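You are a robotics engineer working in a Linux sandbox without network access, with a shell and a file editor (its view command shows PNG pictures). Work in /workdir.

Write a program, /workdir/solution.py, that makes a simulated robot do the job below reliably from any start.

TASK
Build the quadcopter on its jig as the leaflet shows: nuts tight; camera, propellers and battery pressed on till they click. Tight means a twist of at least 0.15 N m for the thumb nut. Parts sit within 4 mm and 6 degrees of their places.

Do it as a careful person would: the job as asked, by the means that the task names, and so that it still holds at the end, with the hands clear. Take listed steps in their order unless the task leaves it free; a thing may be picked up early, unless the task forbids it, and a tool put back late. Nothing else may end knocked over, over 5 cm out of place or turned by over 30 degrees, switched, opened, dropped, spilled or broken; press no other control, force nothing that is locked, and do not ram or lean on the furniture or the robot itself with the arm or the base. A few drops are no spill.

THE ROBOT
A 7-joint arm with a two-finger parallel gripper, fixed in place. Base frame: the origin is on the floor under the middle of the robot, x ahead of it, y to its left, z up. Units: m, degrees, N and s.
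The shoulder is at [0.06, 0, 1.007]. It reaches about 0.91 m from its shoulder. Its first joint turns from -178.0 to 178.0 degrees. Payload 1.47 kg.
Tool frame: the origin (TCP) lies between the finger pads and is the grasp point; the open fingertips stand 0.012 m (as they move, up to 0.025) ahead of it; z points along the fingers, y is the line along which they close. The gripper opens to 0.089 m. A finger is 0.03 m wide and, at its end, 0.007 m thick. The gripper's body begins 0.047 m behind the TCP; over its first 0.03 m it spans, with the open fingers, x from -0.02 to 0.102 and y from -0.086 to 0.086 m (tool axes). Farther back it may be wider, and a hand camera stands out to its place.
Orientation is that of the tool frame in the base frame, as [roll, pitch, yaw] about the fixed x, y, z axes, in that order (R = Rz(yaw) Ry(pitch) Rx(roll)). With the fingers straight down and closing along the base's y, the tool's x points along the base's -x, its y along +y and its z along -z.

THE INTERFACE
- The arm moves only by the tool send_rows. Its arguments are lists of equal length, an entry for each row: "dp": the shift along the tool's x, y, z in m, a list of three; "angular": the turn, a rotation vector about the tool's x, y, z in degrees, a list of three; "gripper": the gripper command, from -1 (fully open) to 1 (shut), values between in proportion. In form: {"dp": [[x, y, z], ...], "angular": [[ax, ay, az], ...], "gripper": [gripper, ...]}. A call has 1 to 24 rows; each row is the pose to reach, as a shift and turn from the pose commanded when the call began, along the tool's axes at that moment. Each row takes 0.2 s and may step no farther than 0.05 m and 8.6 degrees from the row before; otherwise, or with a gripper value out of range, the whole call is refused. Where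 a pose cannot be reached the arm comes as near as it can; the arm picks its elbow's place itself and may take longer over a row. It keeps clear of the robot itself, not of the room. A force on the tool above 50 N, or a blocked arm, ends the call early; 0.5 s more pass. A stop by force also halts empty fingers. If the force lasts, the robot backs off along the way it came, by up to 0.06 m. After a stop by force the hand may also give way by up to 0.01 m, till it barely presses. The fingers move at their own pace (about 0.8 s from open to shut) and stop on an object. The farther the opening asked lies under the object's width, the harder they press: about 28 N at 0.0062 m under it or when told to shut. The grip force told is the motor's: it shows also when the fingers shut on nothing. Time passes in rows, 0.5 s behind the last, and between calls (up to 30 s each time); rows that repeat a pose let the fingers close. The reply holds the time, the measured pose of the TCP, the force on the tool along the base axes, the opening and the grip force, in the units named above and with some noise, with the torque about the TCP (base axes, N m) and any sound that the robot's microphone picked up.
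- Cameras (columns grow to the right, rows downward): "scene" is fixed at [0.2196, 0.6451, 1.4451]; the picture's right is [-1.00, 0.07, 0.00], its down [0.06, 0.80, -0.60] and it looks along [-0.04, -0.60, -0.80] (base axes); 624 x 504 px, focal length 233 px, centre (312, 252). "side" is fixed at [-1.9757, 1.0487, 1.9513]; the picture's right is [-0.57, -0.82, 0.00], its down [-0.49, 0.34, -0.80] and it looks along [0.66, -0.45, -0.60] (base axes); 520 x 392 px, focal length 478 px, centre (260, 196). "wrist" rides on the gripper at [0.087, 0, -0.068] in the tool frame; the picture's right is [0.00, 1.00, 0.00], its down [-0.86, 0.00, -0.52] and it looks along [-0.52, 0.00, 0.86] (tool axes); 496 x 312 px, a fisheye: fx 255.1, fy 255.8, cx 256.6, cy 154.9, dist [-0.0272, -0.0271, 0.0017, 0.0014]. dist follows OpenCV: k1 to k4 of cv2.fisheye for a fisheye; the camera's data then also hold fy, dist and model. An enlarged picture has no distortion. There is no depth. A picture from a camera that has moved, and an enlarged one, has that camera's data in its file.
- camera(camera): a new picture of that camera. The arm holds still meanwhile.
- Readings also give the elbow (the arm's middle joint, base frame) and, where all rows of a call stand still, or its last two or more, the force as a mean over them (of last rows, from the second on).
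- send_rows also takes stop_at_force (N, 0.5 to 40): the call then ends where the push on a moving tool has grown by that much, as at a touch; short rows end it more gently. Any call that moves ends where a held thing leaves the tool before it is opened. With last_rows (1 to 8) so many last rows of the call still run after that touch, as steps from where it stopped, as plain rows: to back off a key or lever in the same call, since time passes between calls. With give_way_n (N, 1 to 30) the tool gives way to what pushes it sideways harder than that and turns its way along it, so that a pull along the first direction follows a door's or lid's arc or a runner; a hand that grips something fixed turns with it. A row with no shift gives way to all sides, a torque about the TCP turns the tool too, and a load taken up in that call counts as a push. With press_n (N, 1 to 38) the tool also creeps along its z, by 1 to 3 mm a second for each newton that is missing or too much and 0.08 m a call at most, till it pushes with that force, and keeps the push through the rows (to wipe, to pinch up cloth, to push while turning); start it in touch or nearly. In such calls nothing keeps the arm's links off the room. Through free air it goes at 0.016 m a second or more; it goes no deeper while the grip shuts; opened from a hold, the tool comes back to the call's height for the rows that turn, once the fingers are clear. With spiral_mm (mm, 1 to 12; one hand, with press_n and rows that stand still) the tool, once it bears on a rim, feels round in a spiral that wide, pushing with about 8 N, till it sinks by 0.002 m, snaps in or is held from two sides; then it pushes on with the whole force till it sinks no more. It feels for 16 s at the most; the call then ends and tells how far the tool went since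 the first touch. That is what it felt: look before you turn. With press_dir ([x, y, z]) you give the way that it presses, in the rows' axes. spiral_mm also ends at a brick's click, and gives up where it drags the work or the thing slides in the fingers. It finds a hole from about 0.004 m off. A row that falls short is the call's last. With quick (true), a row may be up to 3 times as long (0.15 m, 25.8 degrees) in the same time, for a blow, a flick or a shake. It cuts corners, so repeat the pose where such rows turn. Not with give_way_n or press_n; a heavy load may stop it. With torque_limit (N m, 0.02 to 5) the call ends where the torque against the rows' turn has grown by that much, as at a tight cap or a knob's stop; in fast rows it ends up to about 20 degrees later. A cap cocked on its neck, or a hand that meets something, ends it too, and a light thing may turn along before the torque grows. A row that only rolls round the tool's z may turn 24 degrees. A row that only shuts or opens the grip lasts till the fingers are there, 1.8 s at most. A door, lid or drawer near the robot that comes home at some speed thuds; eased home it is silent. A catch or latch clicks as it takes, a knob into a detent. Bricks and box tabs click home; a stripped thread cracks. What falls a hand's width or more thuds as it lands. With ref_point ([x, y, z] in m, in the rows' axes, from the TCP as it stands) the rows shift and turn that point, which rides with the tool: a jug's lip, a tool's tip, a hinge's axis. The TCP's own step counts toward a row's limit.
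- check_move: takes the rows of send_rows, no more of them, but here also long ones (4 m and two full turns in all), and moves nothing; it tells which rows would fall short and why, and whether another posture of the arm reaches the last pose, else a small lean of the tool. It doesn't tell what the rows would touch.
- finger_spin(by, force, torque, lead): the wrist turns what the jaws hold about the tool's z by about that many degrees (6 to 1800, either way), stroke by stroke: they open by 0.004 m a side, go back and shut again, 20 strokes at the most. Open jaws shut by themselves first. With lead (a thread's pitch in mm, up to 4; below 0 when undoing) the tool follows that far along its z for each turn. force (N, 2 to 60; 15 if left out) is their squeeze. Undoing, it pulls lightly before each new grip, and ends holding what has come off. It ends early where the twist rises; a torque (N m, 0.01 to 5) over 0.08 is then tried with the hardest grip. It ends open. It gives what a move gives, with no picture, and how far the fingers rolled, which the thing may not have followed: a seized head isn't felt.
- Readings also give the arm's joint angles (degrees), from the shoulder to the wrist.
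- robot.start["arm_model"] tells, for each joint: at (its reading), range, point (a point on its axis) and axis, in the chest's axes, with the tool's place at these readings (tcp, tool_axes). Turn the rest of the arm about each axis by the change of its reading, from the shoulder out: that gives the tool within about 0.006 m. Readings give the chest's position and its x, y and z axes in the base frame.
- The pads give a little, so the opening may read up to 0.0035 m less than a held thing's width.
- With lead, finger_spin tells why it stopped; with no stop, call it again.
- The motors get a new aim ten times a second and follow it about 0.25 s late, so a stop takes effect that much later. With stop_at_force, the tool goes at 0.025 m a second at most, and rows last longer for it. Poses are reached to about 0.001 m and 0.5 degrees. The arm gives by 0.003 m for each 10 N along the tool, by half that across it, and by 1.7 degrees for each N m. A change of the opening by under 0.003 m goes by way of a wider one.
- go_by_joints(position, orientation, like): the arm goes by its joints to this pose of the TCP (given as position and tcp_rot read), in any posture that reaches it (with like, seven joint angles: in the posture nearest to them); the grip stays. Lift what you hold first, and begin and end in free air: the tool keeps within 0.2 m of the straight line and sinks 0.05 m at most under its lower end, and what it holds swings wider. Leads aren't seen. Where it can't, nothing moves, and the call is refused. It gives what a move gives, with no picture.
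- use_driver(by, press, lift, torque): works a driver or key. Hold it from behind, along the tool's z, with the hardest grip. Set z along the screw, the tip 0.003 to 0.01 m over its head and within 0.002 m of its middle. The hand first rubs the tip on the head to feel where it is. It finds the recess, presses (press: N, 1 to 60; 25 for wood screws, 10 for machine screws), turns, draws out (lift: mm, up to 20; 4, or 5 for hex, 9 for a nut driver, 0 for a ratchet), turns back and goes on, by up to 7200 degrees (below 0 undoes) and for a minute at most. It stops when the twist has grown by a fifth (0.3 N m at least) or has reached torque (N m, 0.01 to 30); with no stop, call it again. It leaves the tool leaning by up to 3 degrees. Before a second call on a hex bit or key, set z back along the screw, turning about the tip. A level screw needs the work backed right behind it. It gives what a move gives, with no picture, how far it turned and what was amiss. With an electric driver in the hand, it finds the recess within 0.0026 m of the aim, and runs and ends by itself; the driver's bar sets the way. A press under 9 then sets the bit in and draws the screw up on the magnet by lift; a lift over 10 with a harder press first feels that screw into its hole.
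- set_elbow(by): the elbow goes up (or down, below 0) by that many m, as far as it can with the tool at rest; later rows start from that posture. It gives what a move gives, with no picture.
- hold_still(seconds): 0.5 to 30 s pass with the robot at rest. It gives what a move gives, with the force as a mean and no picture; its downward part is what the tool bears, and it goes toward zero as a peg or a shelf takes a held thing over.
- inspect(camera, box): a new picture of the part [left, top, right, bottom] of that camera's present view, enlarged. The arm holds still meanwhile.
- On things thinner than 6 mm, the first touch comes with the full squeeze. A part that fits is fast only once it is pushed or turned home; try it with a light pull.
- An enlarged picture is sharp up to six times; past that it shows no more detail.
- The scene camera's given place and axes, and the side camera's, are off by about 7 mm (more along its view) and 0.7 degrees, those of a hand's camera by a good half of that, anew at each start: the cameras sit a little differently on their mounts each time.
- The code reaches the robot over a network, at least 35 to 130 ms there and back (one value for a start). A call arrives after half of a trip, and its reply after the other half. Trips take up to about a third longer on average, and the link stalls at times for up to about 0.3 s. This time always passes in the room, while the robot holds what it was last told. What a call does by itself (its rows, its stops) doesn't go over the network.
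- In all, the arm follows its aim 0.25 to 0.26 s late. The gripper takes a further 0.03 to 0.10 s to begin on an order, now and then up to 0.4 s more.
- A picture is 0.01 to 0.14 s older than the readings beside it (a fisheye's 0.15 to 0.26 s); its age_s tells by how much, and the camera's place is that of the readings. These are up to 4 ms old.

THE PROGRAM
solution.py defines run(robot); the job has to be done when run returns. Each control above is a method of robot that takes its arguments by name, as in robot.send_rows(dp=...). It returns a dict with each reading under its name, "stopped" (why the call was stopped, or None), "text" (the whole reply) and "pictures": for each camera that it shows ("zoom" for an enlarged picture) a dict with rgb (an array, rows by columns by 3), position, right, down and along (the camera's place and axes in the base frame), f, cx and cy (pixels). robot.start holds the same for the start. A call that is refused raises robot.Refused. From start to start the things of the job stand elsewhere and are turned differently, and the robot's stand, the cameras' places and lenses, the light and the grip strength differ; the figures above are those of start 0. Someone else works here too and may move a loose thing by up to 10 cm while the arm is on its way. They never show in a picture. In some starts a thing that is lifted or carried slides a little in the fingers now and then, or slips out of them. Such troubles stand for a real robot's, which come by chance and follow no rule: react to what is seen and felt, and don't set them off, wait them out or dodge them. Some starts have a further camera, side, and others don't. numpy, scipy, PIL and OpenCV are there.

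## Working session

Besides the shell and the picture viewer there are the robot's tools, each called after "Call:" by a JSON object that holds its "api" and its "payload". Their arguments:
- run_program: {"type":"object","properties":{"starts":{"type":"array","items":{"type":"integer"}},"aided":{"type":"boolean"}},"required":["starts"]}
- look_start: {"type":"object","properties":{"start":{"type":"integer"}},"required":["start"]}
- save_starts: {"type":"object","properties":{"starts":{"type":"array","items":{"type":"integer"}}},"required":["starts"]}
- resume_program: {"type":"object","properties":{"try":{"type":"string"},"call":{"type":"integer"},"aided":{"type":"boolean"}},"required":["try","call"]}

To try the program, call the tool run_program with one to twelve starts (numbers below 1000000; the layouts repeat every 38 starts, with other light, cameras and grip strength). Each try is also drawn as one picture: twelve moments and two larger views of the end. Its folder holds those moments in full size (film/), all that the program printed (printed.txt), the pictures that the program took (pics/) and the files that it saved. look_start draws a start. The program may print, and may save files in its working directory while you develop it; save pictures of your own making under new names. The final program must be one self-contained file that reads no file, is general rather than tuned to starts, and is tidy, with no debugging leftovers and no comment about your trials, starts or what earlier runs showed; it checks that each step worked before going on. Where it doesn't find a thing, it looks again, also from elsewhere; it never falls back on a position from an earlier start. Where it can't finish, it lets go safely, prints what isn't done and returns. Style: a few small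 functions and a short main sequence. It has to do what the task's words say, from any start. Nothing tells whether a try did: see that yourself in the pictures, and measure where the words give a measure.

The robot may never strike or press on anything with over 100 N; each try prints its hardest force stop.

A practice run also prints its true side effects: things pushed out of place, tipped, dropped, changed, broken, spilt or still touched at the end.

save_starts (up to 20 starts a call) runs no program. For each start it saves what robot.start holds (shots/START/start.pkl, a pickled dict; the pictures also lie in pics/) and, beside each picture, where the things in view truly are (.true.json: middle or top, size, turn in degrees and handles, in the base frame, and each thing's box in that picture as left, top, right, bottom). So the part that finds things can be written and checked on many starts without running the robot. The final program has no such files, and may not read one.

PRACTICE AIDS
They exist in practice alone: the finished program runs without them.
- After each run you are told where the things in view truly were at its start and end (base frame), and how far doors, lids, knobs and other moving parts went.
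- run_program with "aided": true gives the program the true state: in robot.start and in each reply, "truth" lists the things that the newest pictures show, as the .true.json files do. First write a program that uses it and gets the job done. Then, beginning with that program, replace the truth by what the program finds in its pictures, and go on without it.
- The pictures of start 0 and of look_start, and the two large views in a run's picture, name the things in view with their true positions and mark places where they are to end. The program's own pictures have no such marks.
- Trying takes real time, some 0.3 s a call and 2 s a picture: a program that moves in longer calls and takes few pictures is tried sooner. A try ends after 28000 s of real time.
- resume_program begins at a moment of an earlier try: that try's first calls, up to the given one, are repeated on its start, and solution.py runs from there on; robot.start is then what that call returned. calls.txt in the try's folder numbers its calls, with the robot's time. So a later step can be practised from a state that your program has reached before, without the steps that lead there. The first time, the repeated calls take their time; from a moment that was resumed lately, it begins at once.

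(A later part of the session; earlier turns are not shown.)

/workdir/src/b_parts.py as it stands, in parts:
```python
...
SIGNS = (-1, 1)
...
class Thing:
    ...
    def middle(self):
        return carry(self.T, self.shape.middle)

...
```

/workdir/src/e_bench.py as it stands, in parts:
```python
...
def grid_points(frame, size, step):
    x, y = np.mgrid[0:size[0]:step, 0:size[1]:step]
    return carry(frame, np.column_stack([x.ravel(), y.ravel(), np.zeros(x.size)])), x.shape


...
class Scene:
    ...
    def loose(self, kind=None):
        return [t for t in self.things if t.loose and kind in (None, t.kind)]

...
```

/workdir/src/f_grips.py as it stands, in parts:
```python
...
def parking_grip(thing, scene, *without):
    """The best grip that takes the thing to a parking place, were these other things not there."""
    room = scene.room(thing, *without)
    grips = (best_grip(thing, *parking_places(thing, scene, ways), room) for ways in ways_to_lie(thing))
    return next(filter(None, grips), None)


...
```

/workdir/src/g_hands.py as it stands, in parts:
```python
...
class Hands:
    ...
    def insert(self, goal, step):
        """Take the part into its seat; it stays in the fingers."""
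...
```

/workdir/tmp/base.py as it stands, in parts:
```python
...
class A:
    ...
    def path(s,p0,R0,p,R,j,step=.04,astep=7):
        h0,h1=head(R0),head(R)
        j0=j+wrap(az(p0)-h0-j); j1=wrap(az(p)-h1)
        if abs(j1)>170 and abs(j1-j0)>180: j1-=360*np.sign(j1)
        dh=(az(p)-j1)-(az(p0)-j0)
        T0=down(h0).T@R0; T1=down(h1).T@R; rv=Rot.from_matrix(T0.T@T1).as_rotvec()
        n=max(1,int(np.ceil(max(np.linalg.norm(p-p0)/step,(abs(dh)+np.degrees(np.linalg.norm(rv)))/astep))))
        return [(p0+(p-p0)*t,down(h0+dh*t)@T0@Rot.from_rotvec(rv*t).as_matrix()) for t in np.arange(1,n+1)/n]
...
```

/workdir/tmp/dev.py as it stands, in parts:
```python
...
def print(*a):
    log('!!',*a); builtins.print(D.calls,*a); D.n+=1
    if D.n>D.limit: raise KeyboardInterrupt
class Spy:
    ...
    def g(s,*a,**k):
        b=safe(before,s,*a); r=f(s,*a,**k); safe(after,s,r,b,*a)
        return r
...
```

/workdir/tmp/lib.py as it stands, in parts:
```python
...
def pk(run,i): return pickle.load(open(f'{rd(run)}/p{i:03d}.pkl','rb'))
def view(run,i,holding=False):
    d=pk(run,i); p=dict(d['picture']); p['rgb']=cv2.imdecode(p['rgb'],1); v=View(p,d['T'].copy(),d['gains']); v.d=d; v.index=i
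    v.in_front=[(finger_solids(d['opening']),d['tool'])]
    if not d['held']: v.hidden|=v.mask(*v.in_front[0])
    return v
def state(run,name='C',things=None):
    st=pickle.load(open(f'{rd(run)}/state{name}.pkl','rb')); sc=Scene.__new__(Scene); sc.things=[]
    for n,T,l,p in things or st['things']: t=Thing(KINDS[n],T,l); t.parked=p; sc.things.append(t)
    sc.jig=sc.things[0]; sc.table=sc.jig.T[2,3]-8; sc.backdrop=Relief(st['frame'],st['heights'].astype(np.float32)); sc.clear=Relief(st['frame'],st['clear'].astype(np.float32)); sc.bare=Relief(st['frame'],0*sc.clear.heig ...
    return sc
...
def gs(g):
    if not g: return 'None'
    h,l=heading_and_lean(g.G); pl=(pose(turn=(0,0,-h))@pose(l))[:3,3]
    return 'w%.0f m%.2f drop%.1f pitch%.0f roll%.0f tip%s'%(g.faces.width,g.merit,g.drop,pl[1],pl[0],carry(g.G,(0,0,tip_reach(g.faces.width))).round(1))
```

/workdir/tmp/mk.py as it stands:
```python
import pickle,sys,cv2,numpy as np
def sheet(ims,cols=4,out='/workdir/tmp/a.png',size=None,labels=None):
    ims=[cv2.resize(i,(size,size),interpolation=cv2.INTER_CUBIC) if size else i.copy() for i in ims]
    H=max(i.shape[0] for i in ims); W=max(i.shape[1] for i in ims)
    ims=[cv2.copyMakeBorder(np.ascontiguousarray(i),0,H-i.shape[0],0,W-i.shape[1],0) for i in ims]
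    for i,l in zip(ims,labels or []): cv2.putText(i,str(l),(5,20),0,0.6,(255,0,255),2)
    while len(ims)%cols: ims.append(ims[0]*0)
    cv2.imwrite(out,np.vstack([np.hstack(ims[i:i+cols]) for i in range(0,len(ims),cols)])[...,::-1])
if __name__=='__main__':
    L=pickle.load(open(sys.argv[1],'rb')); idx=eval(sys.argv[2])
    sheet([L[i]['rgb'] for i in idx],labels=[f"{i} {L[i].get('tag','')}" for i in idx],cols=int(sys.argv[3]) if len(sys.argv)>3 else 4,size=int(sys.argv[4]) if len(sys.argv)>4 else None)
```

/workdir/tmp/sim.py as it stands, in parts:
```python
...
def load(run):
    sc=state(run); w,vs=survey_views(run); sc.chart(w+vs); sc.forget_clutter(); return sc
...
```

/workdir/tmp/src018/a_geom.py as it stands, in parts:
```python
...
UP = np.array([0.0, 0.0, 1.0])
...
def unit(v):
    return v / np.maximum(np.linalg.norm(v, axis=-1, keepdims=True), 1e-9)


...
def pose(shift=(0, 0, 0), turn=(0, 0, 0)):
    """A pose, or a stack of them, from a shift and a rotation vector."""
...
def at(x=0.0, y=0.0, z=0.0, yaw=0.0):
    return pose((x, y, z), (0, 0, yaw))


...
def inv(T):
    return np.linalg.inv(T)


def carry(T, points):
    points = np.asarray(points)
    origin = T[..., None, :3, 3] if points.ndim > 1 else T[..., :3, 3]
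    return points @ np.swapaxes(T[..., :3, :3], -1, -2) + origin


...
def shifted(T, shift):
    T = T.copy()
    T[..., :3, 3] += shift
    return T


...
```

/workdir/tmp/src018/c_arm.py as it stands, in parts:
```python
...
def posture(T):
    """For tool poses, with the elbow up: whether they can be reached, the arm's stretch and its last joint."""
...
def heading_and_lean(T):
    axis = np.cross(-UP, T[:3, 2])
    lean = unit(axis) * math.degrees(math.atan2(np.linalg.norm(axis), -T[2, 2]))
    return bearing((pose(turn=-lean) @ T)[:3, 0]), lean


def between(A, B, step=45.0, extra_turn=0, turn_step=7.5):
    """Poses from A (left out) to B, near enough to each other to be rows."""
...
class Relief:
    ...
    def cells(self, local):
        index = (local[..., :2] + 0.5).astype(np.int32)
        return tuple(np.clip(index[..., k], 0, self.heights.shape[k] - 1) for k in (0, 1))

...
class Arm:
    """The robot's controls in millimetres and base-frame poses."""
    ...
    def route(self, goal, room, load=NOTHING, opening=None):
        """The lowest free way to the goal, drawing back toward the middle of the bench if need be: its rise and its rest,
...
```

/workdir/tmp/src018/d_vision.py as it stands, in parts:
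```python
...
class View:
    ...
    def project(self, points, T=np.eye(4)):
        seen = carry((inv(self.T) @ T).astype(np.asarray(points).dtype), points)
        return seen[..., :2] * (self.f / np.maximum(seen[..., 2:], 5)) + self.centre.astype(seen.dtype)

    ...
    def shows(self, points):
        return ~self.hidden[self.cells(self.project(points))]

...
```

View /workdir/tmp/a.png

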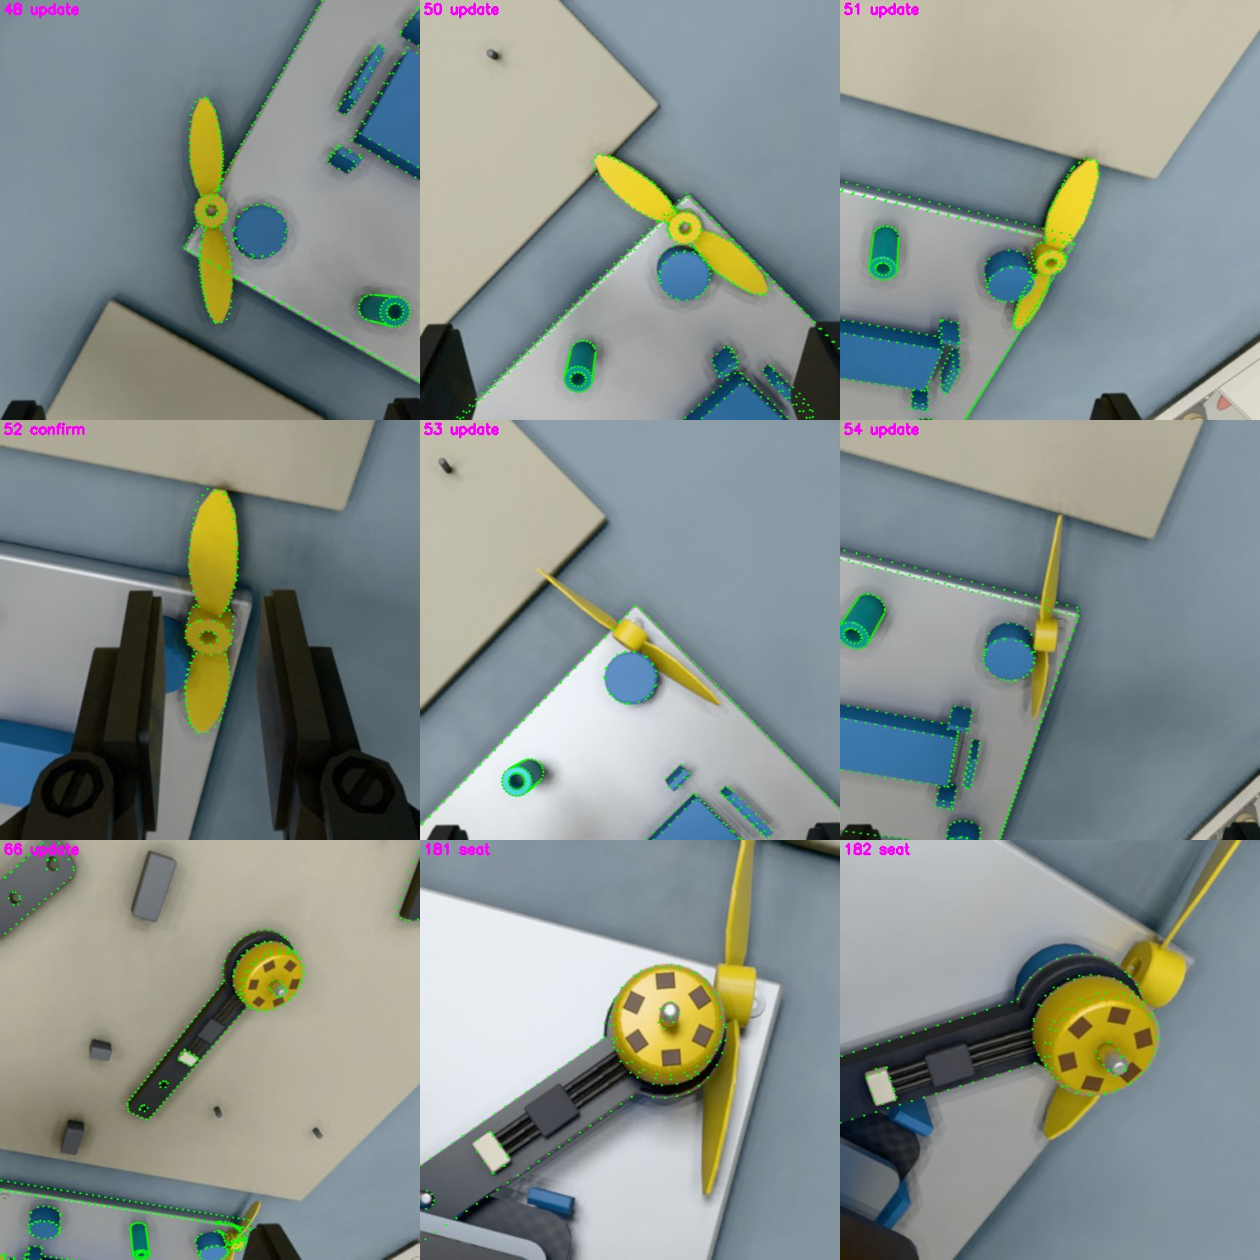

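```bash
cd /workdir; grep -h -A14 -E "pick .* propeller.*tip\[ *-?(1[5-9]|2[0-9]|3[0-9])" runs/0*/out.txt | grep -E "pick|!!|parked|held" | cut -c1-150; echo; grep -E "slipped|slid in" runs/02*/out.txt | cut -c1-120; echo; grep -E "held [0-9]+ [1-9]" runs/02*/out.txt | cut -c1-170; python - <<'E'
import json,glob,collections
T=collections.defaultdict(list)
for s in range(20):
    seen={}
    for f in glob.glob(f'/workdir/shots/{s}/pics/*true.json'):
        d=json.load(open(f)); d=d['things'] if isinstance(d,dict) else d
        for t in d: seen[(t['name'],tuple(t['centre']))]=t.get('tilt',0)
    for (n,c),t in seen.items(): T[n].append(round(t or 0))
for n,v in T.items(): print(n,len(v),sorted(x for x in v if x>4))
E
python - <<'E'
import sys; sys.path.insert(0,'/workdir/tmp')
from lib import *
ims=[]
for i,c in ((52,None),(53,None),(54,None),(181,None),(182,None),(185,None)):
    v=view('021_start49',i); P=np.array([456,449,755.])
    if i==52: P=carry(state('021_start49','17').jig.T,(-80,-90,5))
    if i==185: P=carry(state('021_start49','17').jig.T,(176,40,-4))
    u=v.project(P[None])[0]; r=int(16*v.f/np.linalg.norm(P-v.eye))
    ims.append(cv2.resize(cv2.getRectSubPix(v.rgb,(2*r,2*r),tuple(map(float,u))),(400,400),interpolation=cv2.INTER_CUBIC))
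sheet(ims,cols=3)
E
```

```text
 163  294.9 pick yellow propeller w14 m-0.86 drop0.2 pitch0 roll0 tip[-24.    0.   -0.2] to [176. 160.  -8.]
 173  312.2 held 55 0.35  | 0.89 d[-0.  -0.3 -0. ] r[ 0.3 -0.4 -0.7] | 0.92 d[-0.1 -0.6  0.2] r[ 3.  -0.4 -0.5] TRUE d[-0.5  0.4  0.3] t3
 107  194.9 pick yellow propeller w14 m-0.65 drop0.7 pitch0 roll0 tip[24.   0.  -0.6] to [  20. -224.   -3.]
 116  209.5 held 43 0.27  | 0.81 d[ 0.   0.3 -0. ] r[-0.2 -0.7 -0.7] | 0.88 d[-3.3  0.6  3. ] r[-1.3 -1.8 -0.4] TRUE d[-0.3  0.3 -0.7] t3
 155  282.9 pick yellow propeller w14 m-0.71 drop0.7 pitch0 roll0 tip[-24.    0.   -0.6] to [ -52. -236.   -3.]
 164  296.3 held 54 0.41  | 0.90 d[ 0.1 -0.4  0.1] r[-0.2 -0.5 -0.3] | 0.90 d[-0.1 -0.5  0.3] r[ 0.1 -0.5 -0.2] TRUE d[ 0.4 -0.3 -0.3] t0
 156  292.1 pick yellow propeller w14 m-1.40 drop1.0 pitch0 roll7 tip[24.   0.2  0.6] to [176. -68.  -7.]
 165  305.5 !! the yellow propeller was not caught

runs/020_start0/out.txt:  70  138.0 !! the sleeve slipped out of the fingers
runs/020_start0/out.txt: 811 1379.2 !! the yellow propeller slipped out of the fingers
runs/020_start4/out.txt: 355  602.5 !! the camera slid in the fingers
runs/020_start5/out.txt: 527  909.3 !! the thumb nut slipped out of the fingers
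runs/020_start6/out.txt: 556  952.8 !! the thumb nut slid in the fingers
runs/021_start40/out.txt: 129  238.8 !! the bottom plate slipped out of the fingers
runs/021_start43/out.txt: 597 1019.9 !! the thumb nut slipped out of the fingers
runs/021_start47/out.txt: 112  204.9 !! the yellow motor arm slipped out of the fingers
runs/021_start47/out.txt: 275  471.7 !! the yellow motor arm slipped out of the fingers
runs/021_start47/out.txt: 802 1366.6 !! the yellow propeller slipped out of the fingers
runs/021_start51/out.txt: 171  306.4 !! the red motor arm slipped out of the fingers
runs/021_start51/out.txt: 195  346.5 !! the red motor arm slipped out of the fingers
runs/021_start51/out.txt: 275  486.5 !! the yellow motor arm slipped out of the fingers
runs/021_start51/out.txt: 375  670.2 !! the clamp plate slipped out of the fingers
runs/021_start53/out.txt: 793 1329.4 !! the battery slipped out of the fingers

runs/020_start0/out.txt: 363  641.3 held 102 1.78  | 0.17 d[0. 0. 0.] r[ 0.  -0.   0.1] | 0.35 d[-0.8  0.1 -1.6] r[ 0.3 -0.8 -0.4] 
runs/020_start0/out.txt: 857 1458.6 held 177 1.92  | 0.46 d[-0.3  0.  -0.2] r[ 0.  -0.8 -0. ] | 0.74 d[-0.9 -0.   1.7] r[-0.1  2.7 -0.3] 
runs/020_start0/out.txt: 883 1507.1 held 184 1.17  | 0.47 d[-0.3  0.1 -0.2] r[0.6 0.3 0.2] | 0.60 d[-1.  -0.   0.5] r[ 2.3 -1.  -0.3] 
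runs/020_start18/out.txt: 842 1449.0 held 168 2.33  | 0.44 d[-0.1 -0.1 -0.1] r[ 0.3 -0.   0.2] | 0.62 d[-1.8 -0.1  1.5] r[ 2.  -0.9 -0.3] 
runs/020_start4/out.txt: 355  602.5 held 99 1.55  | 0.14 d[ 0.5 -0.1  0.5] r[-0.1  0.7 -0. ] | 0.31 d[1.5 0.  0.4] r[ 0.9 -0.4  1.5] 
runs/020_start5/out.txt: 331  564.0 held 92 1.30  | 0.62 d[0.1 0.1 0.1] r[-0.1  0.2  0.3] | 0.73 d[ 1.3  0.1 -0.2] r[ 0.1 -0.1  0.4] TRUE d[ 0.2  0.2 -0.3] t0
runs/020_start6/out.txt: 556  952.8 held 138 1.91  | 0.18 d[-0.2 -0.1 -0.2] r[-0.   0.1  0. ] | 0.63 d[-1.8  0.  -0.6] r[-0.3  0.8 -0.4] TRUE d[-1.4 -0.4  1.4] t1
runs/020_start6/out.txt: 823 1403.4 held 167 1.41  | 0.88 d[-1.   0.1 -1. ] r[-0.2 -1.4 -1.6] | 0.89 d[-0.3  0.  -1.8] r[ 0.3 -1.  -1.6] TRUE d[-1.1 -0.4  1. ] t1
runs/021_start40/out.txt: 112  209.4 held 40 1.31  | 0.82 d[-0.9 -0.  -0.9] r[-0.2  1.2 -0. ] | 0.88 d[-0.9  0.  -1.2] r[-1.5  1.7 -0.2] TRUE d[-0.2  0.7  0.4] t2 y-0
runs/021_start40/out.txt: 838 1458.1 held 175 1.72  | 0.57 d[-0.  0. -0.] r[ 0.2 -0.1 -0.2] | 0.66 d[1.3 0.1 1.2] r[ 0.5  4.8 -0.2] 
runs/021_start47/out.txt: 782 1334.2 held 168 1.01  | 0.69 d[0.7 0.3 0.7] r[-0.4  0.5 -0.8] | 0.78 d[0.4 0.6 1.1] r[-5.9  0.2 -0.1] TRUE d[ 0.3 -0.5  0. ] t9 y-1
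runs/021_start47/out.txt: 925 1568.3 held 205 1.17  | 0.66 d[0.8 0.1 0.9] r[0.  0.6 0.2] | 0.66 d[0.5 0.1 1.3] r[0.3 0.4 0. ] 
runs/021_start48/out.txt: 393  668.1 held 112 1.46  | 0.20 d[0.1 0.  0.1] r[ 0.  -0.1  0. ] | 0.39 d[ 1.  -0.4  1. ] r[ 4.3  0.1 -5.8] 
runs/021_start48/out.txt: 434  735.5 held 120 1.23  | 0.26 d[0.2 0.  0.3] r[ 0.  -0.1 -0. ] | 0.61 d[-0.9 -0.  -0.8] r[ 0.2 -1.2 -0.4] TRUE d[ 0.1 -0.1 -0.1] t1 y-13
runs/021_start48/out.txt: 766 1290.8 held 162 1.18  | 0.57 d[ 0.2 -0.8  0.2] r[1.2 0.7 2. ] | 0.78 d[-0.4 -0.5  1. ] r[9.  1.  1.1] TRUE d[-0.4 -0.1  1. ] t13 y0
runs/021_start48/out.txt: 843 1417.1 held 180 1.44  | 0.78 d[-1.  0. -1.] r[-0.1  0.  -0.3] | 0.82 d[-1.   0.1 -1.2] r[ 1.5  0.3 -0.4] TRUE d[ 0.5 -0.4  0.4] t1 y-0
runs/021_start53/out.txt: 763 1280.5 held 153 1.23  | 0.82 d[-0.8  0.1 -0.9] r[ 0.  -0.3 -0.1] | 0.85 d[-0.8  0.2 -1. ] r[ 2.2 -0.2 -0.3] TRUE d[ 0.6 -0.7  1. ] t0 y-0
runs/021_start57/out.txt: 265  484.2 held 73 1.32  | 0.56 d[-0.   0.2 -0. ] r[ 0.6 -0.2  0.9] | 0.77 d[ 0.1 -0.2  1.3] r[6.8 1.2 0.1] TRUE d[-0.7 -0.1  0.3] t7 y-0
bottom plate 20 [6, 6, 9, 9, 9, 13, 18]
red motor arm 40 [6, 6, 6, 6, 6, 6, 7, 7, 7, 8, 8, 8, 9, 11, 11, 14]
yellow motor arm 40 [5, 5, 6, 7, 7, 8, 10, 10, 14, 14, 14, 15, 30, 31, 98]
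spacer sleeve 39 [90]
clamp plate 20 [5, 9, 9, 9, 9, 9, 10, 12, 12, 16]
speed controller board 20 []
flight controller board 20 []
top plate 20 []
red propeller 40 [5, 6, 6, 12, 13, 15, 15, 15, 15, 16, 23, 26, 28, 29]
yellow propeller 40 [5, 5, 6, 7, 7, 11, 14, 18, 21, 30, 30, 35, 36]
thumb nut 21 [51]
```

View /workdir/tmp/a.png

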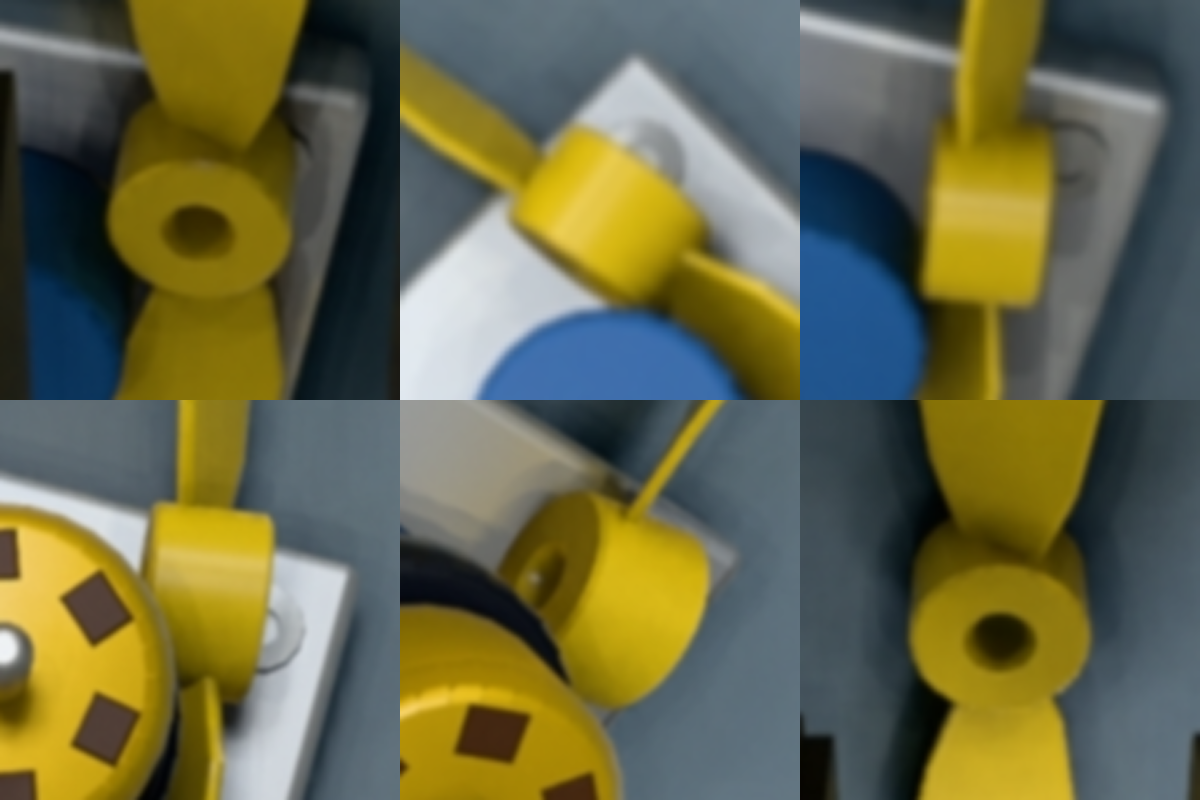

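```bash
cd /workdir; for f in runs/02*/out.txt; do grep -n "slipped" $f | cut -d: -f1 | while read n; do echo "--- $f"; sed -n "$((n-4)),$((n))p" $f | grep -v left | sed -E 's/F \[[^]]*\] M \[[^]]*\]//' | cut -c1-150; sed -n "$((n+1)),$((n+25))p" $f | grep -E "found|lost" | head -2| cut -c1-150; sed -n "$((n-16)),$((n))p" $f | grep -E "find|pick" | cut -c1-130; done; done
```

```text
--- runs/020_start0/out.txt
  68  134.3   . send_rows 2 {} z786.3 j-10,18,40  o12.3 g28  
  69  135.7   . send_rows 4 {} z798.8 j-11,16,39  o12.3 g27  
  70  138.0 !! the sleeve slipped out of the fingers
  74  144.6    + found sleeve fit1.05 at[89. 66. 11.] t0 TRUE d[0.  0.4 0.8] t0
  62  123.8 find sleeve fit1.01 at[85. 61. 11.] t2 TRUE d[ 0.2 -0.5  1.4] t0 [28, 29]
  62  123.8 pick sleeve w12 m1.11 drop0.0 pitch0 roll0 tip[ 0.   0.  14.1] to [140. 100.  -8.]
--- runs/020_start0/out.txt
 809 1375.3   . send_rows 2 {} z768.9 j92,61,-16  o12.9 g27  
 810 1376.7   . send_rows 4 {} z780.6 j92,60,-16  o12.9 g28  
 811 1379.2 !! the yellow propeller slipped out of the fingers
 817 1388.0    + found yellow propeller fit1.03 at[-172. -242.   -3.] t1 TRUE d[-0.1 -0.4 -0.6] t0
 803 1364.6 find yellow propeller fit1.06 at[-181. -251.   -3.] t1 TRUE d[ 0.5  0.5 -0.9] t0 [163, 164]
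 803 1364.6 pick yellow propeller w14 m0.27 drop0.0 pitch-20 roll0 tip[-0.3  0.   5. ] to [67. 74. 34.]
--- runs/020_start5/out.txt
 524  900.3   . send_rows 2 {} z769.3 j-31,58,-104  o23.9 g28  
 525  901.7   . send_rows 4 {} z780.4 j-32,57,-105  o23.9 g28  
 526  906.7   . send_rows 22 {} z810.3 j-33,45,17  o23.9 g28  
 527  909.3   . send_rows 10 {} z791.5 j-30,44,58  o12.3 g2  
 527  909.3 !! the thumb nut slipped out of the fingers
 532  916.5    + found thumb nut fit1.00 at[116. 246.   3.] t1 
 517  882.2 find thumb nut fit1.02 at[ 72. 403.  -2.] t3  [129, 130]
 517  882.2 pick thumb nut w24 m0.26 drop0.0 pitch20 roll-0 tip[ 0.2 -0.4  7.4] to [116. 244.  -1.]
--- runs/021_start40/out.txt
 127  235.3   . send_rows 2 {} z762.5 j19,56,-93  o58.1 g28  
 128  236.7   . send_rows 4 {} z774.8 j19,55,-94  o58.1 g28  
 129  238.8 !! the bottom plate slipped out of the fingers
 134  246.3    + found bottom plate fit1.01 at[-126.   82.   21.] t3 TRUE d[ 0.2 -0.1 -0.8] t3 y-0
 121  223.7 find bottom plate fit1.03 at[-138.   91.   20.] t3 TRUE d[ 0.4 -0.1 -0.6] t3 y-0 [41, 42]
 121  223.7 pick bottom plate w58 m1.23 drop0.0 pitch0 roll0 tip[11.   0.  -2.9] to [ 0.  0. 10.]
--- runs/021_start43/out.txt
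 595 1013.8   . send_rows 2 {} z771.1 j15,37,131  o23.7 g28  
 596 1015.2   . send_rows 4 {} z783.0 j16,36,132  o23.7 g28  
 597 1019.9 !! the thumb nut slipped out of the fingers
 601 1026.3    + found thumb nut fit0.94 at[187. 183.   1.] t164 TRUE d[ 0.3  0.4 -0.5] t164 y-21
 588  998.2 find thumb nut fit1.04 at[191. 302.  -2.] t3 TRUE d[ 0.6 -0.  -0.2] t0 y-22 [136, 137]
 588  998.2 pick thumb nut w24 m1.16 drop0.0 pitch0 roll0 tip[0.  0.  6.3] to [44. -0. 49.]
--- runs/021_start47/out.txt
 110  200.9   . send_rows 2 {} z770.3 j39,11,144  o13.8 g28  
 111  202.3   . send_rows 4 {} z781.7 j39,9,144  o13.8 g28  
 112  204.9 !! the yellow motor arm slipped out of the fingers
 116  211.7    + found yellow motor arm fit0.97 at[ 134. -102.    7.] t2 TRUE d[-0.7 -0.2 -0.2] t0 y-0
 104  189.0 find yellow motor arm fit0.85 at[ 127. -117.   10.] t4 TRUE d[-0.3  0.5  0.5] t4 y-1 [37, 38]
 104  189.0 pick yellow motor arm w14 m1.05 drop0.2 pitch0 roll0 tip[-60.    0.   -0.1] to [162. -93.  -8.]
--- runs/021_start47/out.txt
 273  468.3   . send_rows 2 {} z771.3 j40,40,-109  o13.8 g28  
 274  469.6   . send_rows 4 {} z784.0 j40,38,-110  o13.8 g28  
 275  471.7 !! the yellow motor arm slipped out of the fingers
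 279  479.1    + found yellow motor arm fit0.95 at[ -68. -164.   13.] t0 TRUE d[-0.4  0.  -0.2] t0 y0
 267  459.1 find yellow motor arm fit0.87 at[ -55. -190.   12.] t0 TRUE d[-0.2 -0.   0.4] t0 y-0 [74, 75]
 267  459.1 pick yellow motor arm w14 m1.12 drop0.0 pitch0 roll0 tip[-46.   0.   0.] to [66. 76. 13.]
--- runs/021_start47/out.txt
 800 1363.0   . send_rows 2 {} z772.3 j68,34,5  o12.9 g28  
 801 1364.2   . send_rows 3 {} z784.4 j68,33,6  o12.9 g28  
 802 1366.6 !! the yellow propeller slipped out of the fingers
 810 1379.8    + found yellow propeller fit1.06 at[ -27. -207.    3.] t3 TRUE d[ 0.1 -0.3 -0.6] t3 y-1
 794 1352.8 find yellow propeller fit1.04 at[ -17. -260.    3.] t0 TRUE d[-0.4 -0.4 -0.9] t0 y-0 [171, 172]
 794 1352.8 pick yellow propeller w14 m1.20 drop0.0 pitch0 roll0 tip[0.  0.  1.8] to [-65. -77.  34.]
--- runs/021_start51/out.txt
 169  303.8   . send_rows 2 {} z773.5 j34,32,10  o14.4 g22  
 170  305.3   . send_rows 4 {} z785.4 j34,31,9  o8.9 g2  
 171  306.4 !! the red motor arm slipped out of the fingers
 175  312.1    + found red motor arm fit0.96 at[ -43. -261.   13.] t0 TRUE d[ 0.5  0.4 -0.2] t0 y0
 163  292.8 find red motor arm fit0.97 at[ -43. -262.   13.] t1 TRUE d[ 0.1 -0.1 -0.1] t0 y-0 [50, 51]
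 163  292.8 pick red motor arm w14 m0.91 drop0.0 pitch0 roll0 tip[-60.   0.   3.] to [-66.  76.  12.]
--- runs/021_start51/out.txt
 193  342.7   . send_rows 2 {} z772.8 j39,31,6  o13.9 g22  
 194  343.9   . send_rows 3 {} z785.1 j39,30,6  o13.9 g22  
 195  346.5 !! the red motor arm slipped out of the fingers
 199  354.1    + found red motor arm fit0.91 at[ -43. -219.   13.] t0 TRUE d[-0.2 -0.7  0.2] t0 y0
 187  331.4 find red motor arm fit0.94 at[ -43. -261.   13.] t0 TRUE d[0.5 0.3 0.1] t0 y0 [59, 60]
 187  331.4 pick red motor arm w14 m0.92 drop0.0 pitch0 roll0 tip[-60.   0.   3.] to [-66.  77.  12.]
--- runs/021_start51/out.txt
 272  478.8   . send_rows 2 {} z772.9 j46,27,-80  o14.2 g22  
 273  480.2   . send_rows 4 {} z784.3 j45,25,-81  o14.2 g22  
 274  485.3   . send_rows 22 {} z859.3 j26,-0,17  o13.3 g0  heard: thud
 275  486.5 !! the yellow motor arm slipped out of the fingers
 279  492.8    + found yellow motor arm fit0.93 at[  39. -144.   13.] t0 TRUE d[0.3 0.  0. ] t0 y-0
 266  468.4 find yellow motor arm fit0.88 at[  64. -399.   14.] t10 TRUE d[ 0.2 -0.5 -0.1] t10 y0 [80, 81]
 266  468.4 pick yellow motor arm w14 m1.04 drop0.0 pitch0 roll0 tip[-46.   0.   0.] to [66. 75. 12.]
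--- runs/021_start51/out.txt
 372  661.4   . send_rows 2 {} z773.8 j7,53,147  o44.1 g22  
 373  662.9   . send_rows 4 {} z786.1 j7,52,147  o44.1 g22  
 374  668.1   . send_rows 22 {} z833.9 j-11,23,26  o44.1 g22  
 375  670.2 !! the clamp plate slipped out of the fingers
 379  676.3    + found clamp plate fit0.83 at[24. 20. 32.] t2 TRUE d[-0.2  0.2 -0.2] t2 y-0
 366  650.4 find clamp plate fit1.04 at[-69. 254.  18.] t0 TRUE d[0.1 0.2 0. ] t0 y-0 [113, 114]
 366  650.4 pick clamp plate w44 m1.18 drop4.0 pitch0 roll0 tip[ 0.  0. -4.] to [-0.  0. 19.]
--- runs/021_start53/out.txt
 791 1324.8   . send_rows 2 {} z778.3 j22,66,126  o30.0 g25  
 792 1326.3   . send_rows 4 {} z790.4 j22,64,126  o30.0 g24  
 793 1329.4 !! the battery slipped out of the fingers
 797 1335.8    + found battery fit1.01 at[-174.  265.    4.] t0 
 785 1315.4 find battery fit1.02 at[-163.  304.    8.] t7  [154, 155]
 785 1315.4 pick battery w30 m0.58 drop0.0 pitch20 roll0 tip[-0.2  0.  11.5] to [-0. -1. 49.]
```

```bash
cd /workdir; cat > tmp/pr.py <<'E'
import sys; sys.path.insert(0,'/workdir/tmp')
from lib import *
import glob,re
def feat(frame,size,view):
    spots,shape=grid_points(frame,size,0.5)
    facing=unit(view.eye-spots.mean(0))@frame[:3,2]
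    if facing<0.15 or view.shows(spots).mean()<0.95: return None
    red=view.rgb[view.cells(view.project(spots))][:,0].reshape(shape).astype(np.float32)
    val=view.rgb[view.cells(view.project(spots))].mean()
    hp=cv2.GaussianBlur(red,(0,0),1)-cv2.GaussianBlur(red,(0,0),5)
    return facing,np.linalg.norm(view.eye-spots.mean(0)),np.percentile(np.abs(hp),70)/(val+10),np.abs(hp).mean()/(val+10)
for run in sorted(glob.glob('runs/02*')):
    txt=open(run+'/out.txt').read(); o=[]
    ids=[(int(a),int(b)) for a,b in re.findall(r'find battery.*\[(\d+), (\d+)\]',txt)][:3]
    cs=[int(a) for a in re.findall(r'pick battery.*\n(?:.*\n){1,5}?.*confirm True (\d+)',txt)][:3]
    for (a,b),c in zip(ids,cs):
        T=[t[1] for t in pk('/workdir/'+run,c)['things'] if t[0]=='battery'][0]
        for i in (a,b,c):
            v=view('/workdir/'+run,i); f=feat(T@at(-20,-11,23.7),(40,22),v)
            s=[feat(T@at(z=12)@pose(turn=(90*k,0,0))@at(-20,-7,15),(40,14),v) for k in SIGNS]
            o.append(('%.2f/%.3f'%(f[0],f[2]) if f else '-')+''.join(' (s %.2f/%.3f)'%(x[0],x[2]) for x in s if x))
    print(run[5:],' | '.join(o))
E
python tmp/pr.py
```

```text
020_start0 0.86/0.227 | 0.87/0.226 (s 0.37/0.008) | 0.37/0.126 | 0.98/0.240 | 0.80/0.217 | 0.78/0.218 | - | - | 0.78/0.216
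020_start1 0.98/0.186 | 0.86/0.185 (s 0.39/0.010) | 0.71/0.179
020_start12 0.96/0.196 (s 0.18/0.008) | 0.73/0.195 (s 0.53/0.007) | 0.37/0.137 (s 0.88/0.008) | 0.99/0.200 | 0.82/0.189 (s 0.29/0.007) | 0.78/0.169
020_start18 0.90/0.219 (s 0.16/0.014) | 0.74/0.219 (s 0.59/0.006) | - (s 0.98/0.005) | 0.99/0.243 | 0.76/0.179 (s 0.36/0.015) | 0.76/0.064 | 0.97/0.215 | 0.76/0.205 (s 0.56/0.023) | 0.75/0.202
020_start4 0.94/0.215 | 0.78/0.216 (s 0.50/0.005) | 0.47/0.182 (s 0.78/0.005) | 0.94/0.219 (s 0.25/0.007) | 0.74/0.213 (s 0.23/0.011) | 0.55/0.176 (s 0.24/0.027) | 0.98/0.222 | 0.70/0.205 | 0.93/0.212
020_start5 0.91/0.169 (s 0.25/0.009) | 0.70/0.201 (s 0.54/0.007) | 0.76/0.128 | 0.99/0.139 | 0.81/0.179 (s 0.20/0.011) | 0.76/0.154
020_start6 0.98/0.190 | 0.86/0.187 (s 0.42/0.010) | 0.75/0.138
020_start7 0.92/0.248 | 0.90/0.049 (s 0.33/0.008) | 0.68/0.201 | 0.99/0.211 | 0.85/0.189 (s 0.42/0.005) | 0.78/0.201
021_start40 0.95/0.225 (s 0.16/0.016) | 0.85/0.213 (s 0.24/0.008) | 0.37/0.113 | 0.99/0.238 | 0.81/0.225 (s 0.41/0.007) | 0.77/0.170
021_start41 0.95/0.190 | 0.92/0.218 (s 0.22/0.009) | 0.71/0.189
021_start43 0.94/0.216 (s 0.19/0.012) | 0.71/0.205 (s 0.53/0.006) | 0.75/0.110 | 0.99/0.214 | 0.80/0.176 (s 0.43/0.008) | 0.75/0.211
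021_start46 
021_start47 0.98/0.184 | 0.85/0.195 (s 0.37/0.008) | 0.77/0.098
021_start48 0.99/0.213 | 0.87/0.131 | 0.78/0.157
021_start49 0.99/0.218 | 0.81/0.209 (s 0.18/0.008) | 0.75/0.164
021_start51 0.97/0.207 | 0.88/0.167 (s 0.34/0.007) | 0.78/0.166
021_start53 0.98/0.186 | 0.75/0.208 | 0.52/0.196 | 0.99/0.004 | 0.83/0.004 (s 0.47/0.007) | 0.63/0.005 | 0.99/0.008 | 0.74/0.003 (s 0.48/0.031) | 0.78/0.011
021_start57 0.98/0.178 | 0.81/0.185 (s 0.42/0.009) | 0.89/0.193 | 0.98/0.168 | 0.83/0.187 (s 0.39/0.007) | 0.79/0.176
```

```bash
cd /workdir; sed -n 1,59p src/a_geom.py; awk '$1>=866 && $1<=872 || $1>=909 && $1<=926' runs/021_start49/out.txt | sed -E 's/F \[[^]]*\] M \[[^]]*\]//' | cut -c1-150; cat tmp/fake.py; cat build.py
```

```text
import functools
import itertools
import math
import re
from collections import namedtuple

import cv2
import numpy as np
import scipy.linalg
from scipy.spatial import ConvexHull, cKDTree
from scipy.spatial.transform import Rotation

UP = np.array([0.0, 0.0, 1.0])
FLIP = np.diag([1.0, -1, -1, 1])
COLOURS = ["any", "table", "tan", "black", "grey", "white", "steel", "navy",
           "red", "orange", "gold", "brass", "yellow", "green", "teal", "blue", "purple"]


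# ---------------------------------------------------------------- poses (4 x 4, mm and degrees)

def unit(v):
    return v / np.maximum(np.linalg.norm(v, axis=-1, keepdims=True), 1e-9)


def wrap(angle):
    return (angle + 180) % 360 - 180


def pose(shift=(0, 0, 0), turn=(0, 0, 0)):
    """A pose, or a stack of them, from a shift and a rotation vector."""
    shift, turn = np.broadcast_arrays(np.asarray(shift, float), np.asarray(turn, float))
    T = np.tile(np.eye(4), shift.shape[:-1] + (1, 1))
    T[..., :3, :3] = Rotation.from_rotvec(np.radians(turn)).as_matrix()
    T[..., :3, 3] = shift
    return T


def at(x=0.0, y=0.0, z=0.0, yaw=0.0):
    return pose((x, y, z), (0, 0, yaw))


def from_axes(x, y, z, origin):
    return np.vstack([np.column_stack([x, y, z, origin]), [0, 0, 0, 1]])


def inv(T):
    return np.linalg.inv(T)


def carry(T, points):
    points = np.asarray(points)
    origin = T[..., None, :3, 3] if points.ndim > 1 else T[..., :3, 3]
    return points @ np.swapaxes(T[..., :3, :3], -1, -2) + origin


def turn_of(T):
    return Rotation.from_matrix(T[..., :3, :3]).as_rotvec(degrees=True)


 866 1502.6 check red motor arm True 0.69 0.72 [0.24 1.09 0.69] [-0.  -0.   0.9] 188 TRUE d[0.3 0.6 0. ] t0 y0
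 867 1506.4   . send_rows 14 {} z820.9 j36,68,-40  o88.7 g0  
 869 1508.4   . send_rows 6 {} z792.8 j23,61,-43  o88.7 g0  
 870 1508.4 find red propeller fit1.06 at[-308. -261.   -5.] t1 TRUE d[-0.1 -0.1 -0. ] t0 y1 [189, 190]
 870 1508.4 pick red propeller w14 m-1.34 drop0.0 pitch-45 roll0 tip[ 9.6  0.  12.3] to [ -52. -272.   -1.]
 870 1508.4 !! there is no free way for the arm
 871 1513.3   . send_rows 14 {} z855.3 j-39,36,-68  o88.7 g0  
 872 1514.8   . set_elbow 0 {'by': 0.3} z855.4 j-17,23,-89  o88.7 g0  out of reach, approached as far as the arm can: row 1
 909 1576.5 find red propeller fit1.05 at[-307. -261.   -3.] t0 TRUE d[ 0.3  0.2 -1.5] t0 y1 [199, 200]
 909 1576.5 pick red propeller w14 m-1.17 drop0.0 pitch-45 roll0 tip[10.6  0.  11.4] to [  20. -224.   -1.]
 910 1578.5   . send_rows 1 {} z809.7 j68,48,89  o89.0 g0  
 911 1580.7   . send_rows 8 {} z793.4 j54,66,54  o21.5 g0  
 912 1580.7 confirm True 201 [ 0.25  0.11 -0.44] [-0.  -0.1  0.1]
 913 1582.1   . send_rows 3 {'stop_at_force': 5} z788.1 j54,68,51  o21.5 g0  
 914 1583.3   . send_rows 3 {'stop_at_force': 5} z780.2 j54,71,49  o21.5 g0  
 915 1585.9   . send_rows 10 {'stop_at_force': 3} z769.0 j54,76,45  o21.5 g0  
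 915 1585.9    left -0.3
 916 1587.3   . send_rows 2 {} z768.9 j54,76,45  o12.6 g28  
 917 1588.6   . send_rows 3 {} z779.3 j54,75,45  o12.6 g28  
 917 1588.6 !! there is no free way for the arm
 917 1588.6 !! there is no free way for the arm
 918 1594.5   . send_rows 20 {} z790.4 j-16,67,-47  o12.6 g28  
 919 1597.0   . set_elbow 0 {'by': 0.3} z790.2 j18,30,-126  o12.6 g28  out of reach, approached as far as the arm can: row 1
 920 1598.2   . send_rows 3 {} z789.2 j18,30,-126  o12.6 g28  
 921 1598.2 held 202 0.28  | 0.86 d[0.1 0.1 0.2] r[-0.   0.1  0.2] | 0.87 d[-0.1  0.1  0.5] r[-0.1 -0.3  0.1] TRUE d[-0.4  0.6 -0.3] t0 y1
 922 1601.5   . send_rows 11 {'stop_at_force': 2.5} z774.9 j18,33,-128  o12.6 g28 STOP row 11: touch 
 922 1601.5    left 2.6
 923 1602.8   . send_rows 2 {} z774.9 j18,33,-128  o19.9 g0  
 924 1604.2   . send_rows 3 {} z784.8 j16,31,-128  o19.9 g0  
 925 1605.2   . send_rows 2 {} z802.5 j16,27,-125  o19.9 g0  
 925 1605.2 parked red propeller fit1.05 at[  20. -248.    3.] t0 TRUE d[-0.2 -0.6 -1.7] t0 y0
 926 1606.0   . send_rows 1 {} z809.1 j16,26,-124  o19.9 g0  
"""kinematic smoke test of the job logic, with vision stubbed"""
import sys,pickle,random; sys.path.insert(0,'/workdir/tmp')
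from lib import *
random.seed(int(sys.argv[2])); P=float(sys.argv[3])
class Fake:
    class Refused(Exception): pass
    def __init__(s):
        s.start=start(0); s.T=shifted(pointing_down(0),(420,0,1000)); s.o=89; s.n=0; s.t=0; s.j1=0; s.w=0; s.total=0
    def reply(s,stopped=None,text=''):
        s.n+=1; r=posture(s.T)[2]; s.w=s.w+wrap(r-s.w)
        return {'position':s.T[:3,3]/1000,'tcp_rot':Rotation.from_matrix(s.T[:3,:3]).as_euler('xyz',degrees=True),'opening':s.o/1000,'ft_force':[0,0,3.0*(random.random()<.1)],'moment':[0,0,0],
          'joint angles':[170 if random.random()<.01 else 0,0,0,0,0,0,s.w],'text':text,'stopped':stopped,'elbow':[.06,0,1.3]}
    def send_rows(s,dp,angular,gripper,**k):
        assert 1<=len(dp)<=24,len(dp); A=s.T; prev=np.eye(4); s.t+=.5+.2*len(dp); stop=None
        for d,a in zip(dp,angular):
            R=pose(np.array(d)*1000,a); lim=24 if not np.any(d) and not np.any(a[:2]) else 8.6
            assert distance(R,prev)<=50 and angle_between(R,prev)<=lim,(distance(R,prev),angle_between(R,prev)); prev=R; s.T=A@R; s.w=s.w+wrap(posture(s.T)[2]-s.w)
            if 'stop_at_force' in k and random.random()<P/5: stop='touch'; break
            if k.get('torque_limit',0)>.205 and random.random()<.3: stop='torque'; break
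        s.o=max((1-gripper[-1])/2*89,WIDTH[0] if gripper[-1]==1 else 0)
        return s.reply(stop,'heard: snap' if k.get('stop_at_force',0)>8 and random.random()<.4 else '')
    def go_by_joints(s,position,orientation,like): s.T=pose(np.array(position)*1000,Rotation.from_euler('xyz',orientation,degrees=True).as_rotvec(degrees=True)); s.w=posture(s.T)[2]; return s.reply()
    def set_elbow(s,by): return s.reply()
WIDTH=[0]
_pick=Hands.pick
def pick(s,t,g,v): WIDTH[0]=g.faces.width; print('pick',t.kind.name,gs(g)); return _pick(s,t,g,v)
Hands.pick=pick
class V: 
    def __init__(s,T): s.eye=(T@HAND_CAMERA)[:3,3]
Eyes.snap=lambda s,*a,**k:V(s.arm.T)
def survey(s): s.scene=state(sys.argv[1]); s.arm.note(s.arm.robot.reply()); return True
Eyes.survey=survey; Scene.update=lambda *a,**k:None; Scene.confirm=lambda *a:random.random()>P; Scene.seated=lambda *a:random.random()>P
Eyes.study=lambda s,t:s.two_looks(t.middle,t.shape.radius+42)
Hands.measure_held=lambda s:0
r=Fake(); run(r); print('calls',r.n,'time',r.t)
"""build.py [final | dev [STATE.pkl] [extra.py]]"""
import sys,glob,base64,zlib
src=''.join(open(f).read() for f in sorted(glob.glob('/workdir/src/*.py')))
if sys.argv[1:2]!=['final']:
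    state=[a for a in sys.argv[1:] if a.endswith('.pkl')]
    src+='\nSTATE=%r\n'%(base64.b64encode(zlib.compress(open(state[0],'rb').read())) if state else None)+open('/workdir/tmp/dev.py').read()
    for a in sys.argv[1:]:
        if a.endswith('.py'): src+='\n'+open(a).read()
if sys.argv[1:2]!=['final']: src="import os\nos.environ['OPENBLAS_NUM_THREADS']=os.environ['OMP_NUM_THREADS']='1'\n"+src+'\ncv2.setNumThreads(1)\n'
compile(src,'solution.py','exec'); open('/workdir/solution.py','w').write(src); print(len(src.splitlines()),'lines')
```

```bash
cd /workdir; cat > tmp/rt.py <<'E'
import sys; sys.path.insert(0,'/workdir/tmp')
from lib import *
import collections
run='021_start49'
d=pk(run,190); sc=state(run,'15',d['things']); t=[t for t in sc.loose() if t.kind.name=='red propeller' and t.middle[0]<300][0]
arm=Arm.__new__(Arm); arm.T=d['tool']; arm.opening=89; arm.wrist=-43
room=sc.room()
print('posture now',posture(arm.T))
for k in range(6):
    t.tries=k; g=parking_grip(t,sc); goal=t.T@g.G@at(z=-32)
    print(gs(g),posture(goal),heading_and_lean(goal),bool(arm.route(goal,room,opening=22)))
    a2=Arm.__new__(Arm); a2.T=shifted(t.T@g.G,12*UP); a2.opening=13; a2.wrist=posture(a2.T)[2]
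    held=inv(g.G); end=shifted(g.goal,14*UP)@inv(held)
    print('   carry',posture(a2.T),posture(end),bool(a2.route(end,sc.room(t),carry(held,t.shape.skin))))
    if k==0:
      for extra in (0,-360,360):
        p=np.array(between(shifted(a2.T,30*UP),shifted(end,30*UP),45,extra)); f,s,r=posture(p); print(extra,f.astype(int),s.round(),r.round())
E
python tmp/rt.py
```

```text
posture now (np.True_, np.float64(566.8962578211988), np.float64(-100.28581616383019))
w14 m0.92 drop0.0 pitch0 roll0 tip[ 5.  -0.   1.8] (np.True_, np.float64(367.7188871813804), np.float64(49.09827050345616)) (np.float64(30.294063241159606), array([ 1.36,  0.53, -0.  ])) True
   carry (np.True_, np.float64(366.5911231470599), np.float64(49.03264311458904)) (np.True_, np.float64(367.4176193450539), np.float64(119.21344828963505)) True
0 [1 1 1 1 1 1 1 1 1] [369. 369. 369. 369. 369. 369. 369. 370. 370.] [ 57.  65.  73.  80.  88.  96. 104. 111. 119.]
-360 [1 1 1 1 1 1 1 1 1 1 1 1 1 1 1 1 1 1 1 1 1 1 1 1 1 1 1 1 1 1 1 1 1 1 1 1 1 1 1 1 1 1 1 1 1 1 1 1 1 1 1 1 1 1 1 1 1] [370. 370. 369. 369. 369. 369. 369. 369. 369. 369. 369. 369. 369. 369. 369. 369. 369. 369. 369. 369. 369. 369. 369. 369. 369. 369. 369. 369. 369.
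 369. 369. 369. 369. 369. 369. 369. 369. 369. 369. 369. 369. 369. 369. 369. 369. 369. 370. 370. 370. 370. 370. 370. 370. 370. 370. 370. 370.] [  57.   64.   72.   79.   87.   94.  102.  110.  117.  125.  132.  140.  147.  155.  162.  170.  178. -175. -167. -160. -152. -145. -137. -130.
 -122. -115. -107.  -99.  -92.  -84.  -77.  -69.  -62.  -54.  -47.  -39.  -32.  -24.  -17.   -9.   -1.    6.   14.   21.   29.   36.   44.   51.
   59.   66.   74.   82.   89.   97.  104.  112.  119.]
360 [1 1 1 1 1 1 1 1 1 1 1 1 1 1 1 1 1 1 1 1 1 1 1 1 1 1 1 1 1 1 1 1 1 1 1 1 1 1 1 1] [370. 370. 369. 369. 369. 369. 369. 369. 369. 369. 369. 369. 369. 369. 369. 369. 369. 369. 369. 369. 369. 369. 369. 369. 369. 369. 369. 369. 369.
 369. 369. 369. 370. 370. 370. 370. 370. 370. 370. 370.] [  42.   35.   27.   20.   13.    6.   -2.   -9.  -16.  -23.  -30.  -38.  -45.  -52.  -59.  -67.  -74.  -81.  -88.  -96. -103. -110. -117. -125.
 -132. -139. -146. -154. -161. -168. -175.  177.  170.  163.  155.  148.  141.  134.  126.  119.]
w14 m0.92 drop0.0 pitch0 roll0 tip[ 5.  -0.   1.8] (np.True_, np.float64(367.7188871813804), np.float64(49.09827050345616)) (np.float64(30.294063241159606), array([ 1.36,  0.53, -0.  ])) True
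   carry (np.True_, np.float64(366.5911231470599), np.float64(49.03264311458904)) (np.True_, np.float64(361.014592137571), np.float64(147.85021761209256)) True
w14 m1.08 drop0.0 pitch0 roll0 tip[ 5.  -0.   1.8] (np.True_, np.float64(367.7188871813804), np.float64(49.09827050345616)) (np.float64(30.294063241159606), array([ 1.36,  0.53, -0.  ])) True
   carry (np.True_, np.float64(366.5911231470599), np.float64(49.03264311458904)) (np.True_, np.float64(354.5156062985101), np.float64(-63.09371381085694)) True
w14 m1.28 drop0.0 pitch0 roll0 tip[5.  0.  1.8] (np.True_, np.float64(367.7188871813804), np.float64(-130.90172949654385)) (np.float64(-149.70593675884038), array([ 1.36,  0.53, -0.  ])) True
   carry (np.True_, np.float64(366.5911231470599), np.float64(-130.96735688541096)) (np.True_, np.float64(362.63228332756336), np.float64(118.07161577514222)) True
w14 m1.29 drop0.0 pitch0 roll0 tip[5.  0.  1.8] (np.True_, np.float64(367.7188871813804), np.float64(-130.90172949654385)) (np.float64(-149.70593675884038), array([ 1.36,  0.53, -0.  ])) True
   carry (np.True_, np.float64(366.5911231470599), np.float64(-130.96735688541096)) (np.True_, np.float64(369.27318555020184), np.float64(-31.01911779751757)) True
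w14 m1.37 drop0.0 pitch0 roll0 tip[ 5.  -0.   1.8] (np.True_, np.float64(367.7188871813804), np.float64(49.09827050345616)) (np.float64(30.294063241159606), array([ 1.36,  0.53, -0.  ])) True
   carry (np.True_, np.float64(366.5911231470599), np.float64(49.03264311458904)) (np.True_, np.float64(367.4176193450539), np.float64(119.21344828963505)) True
```

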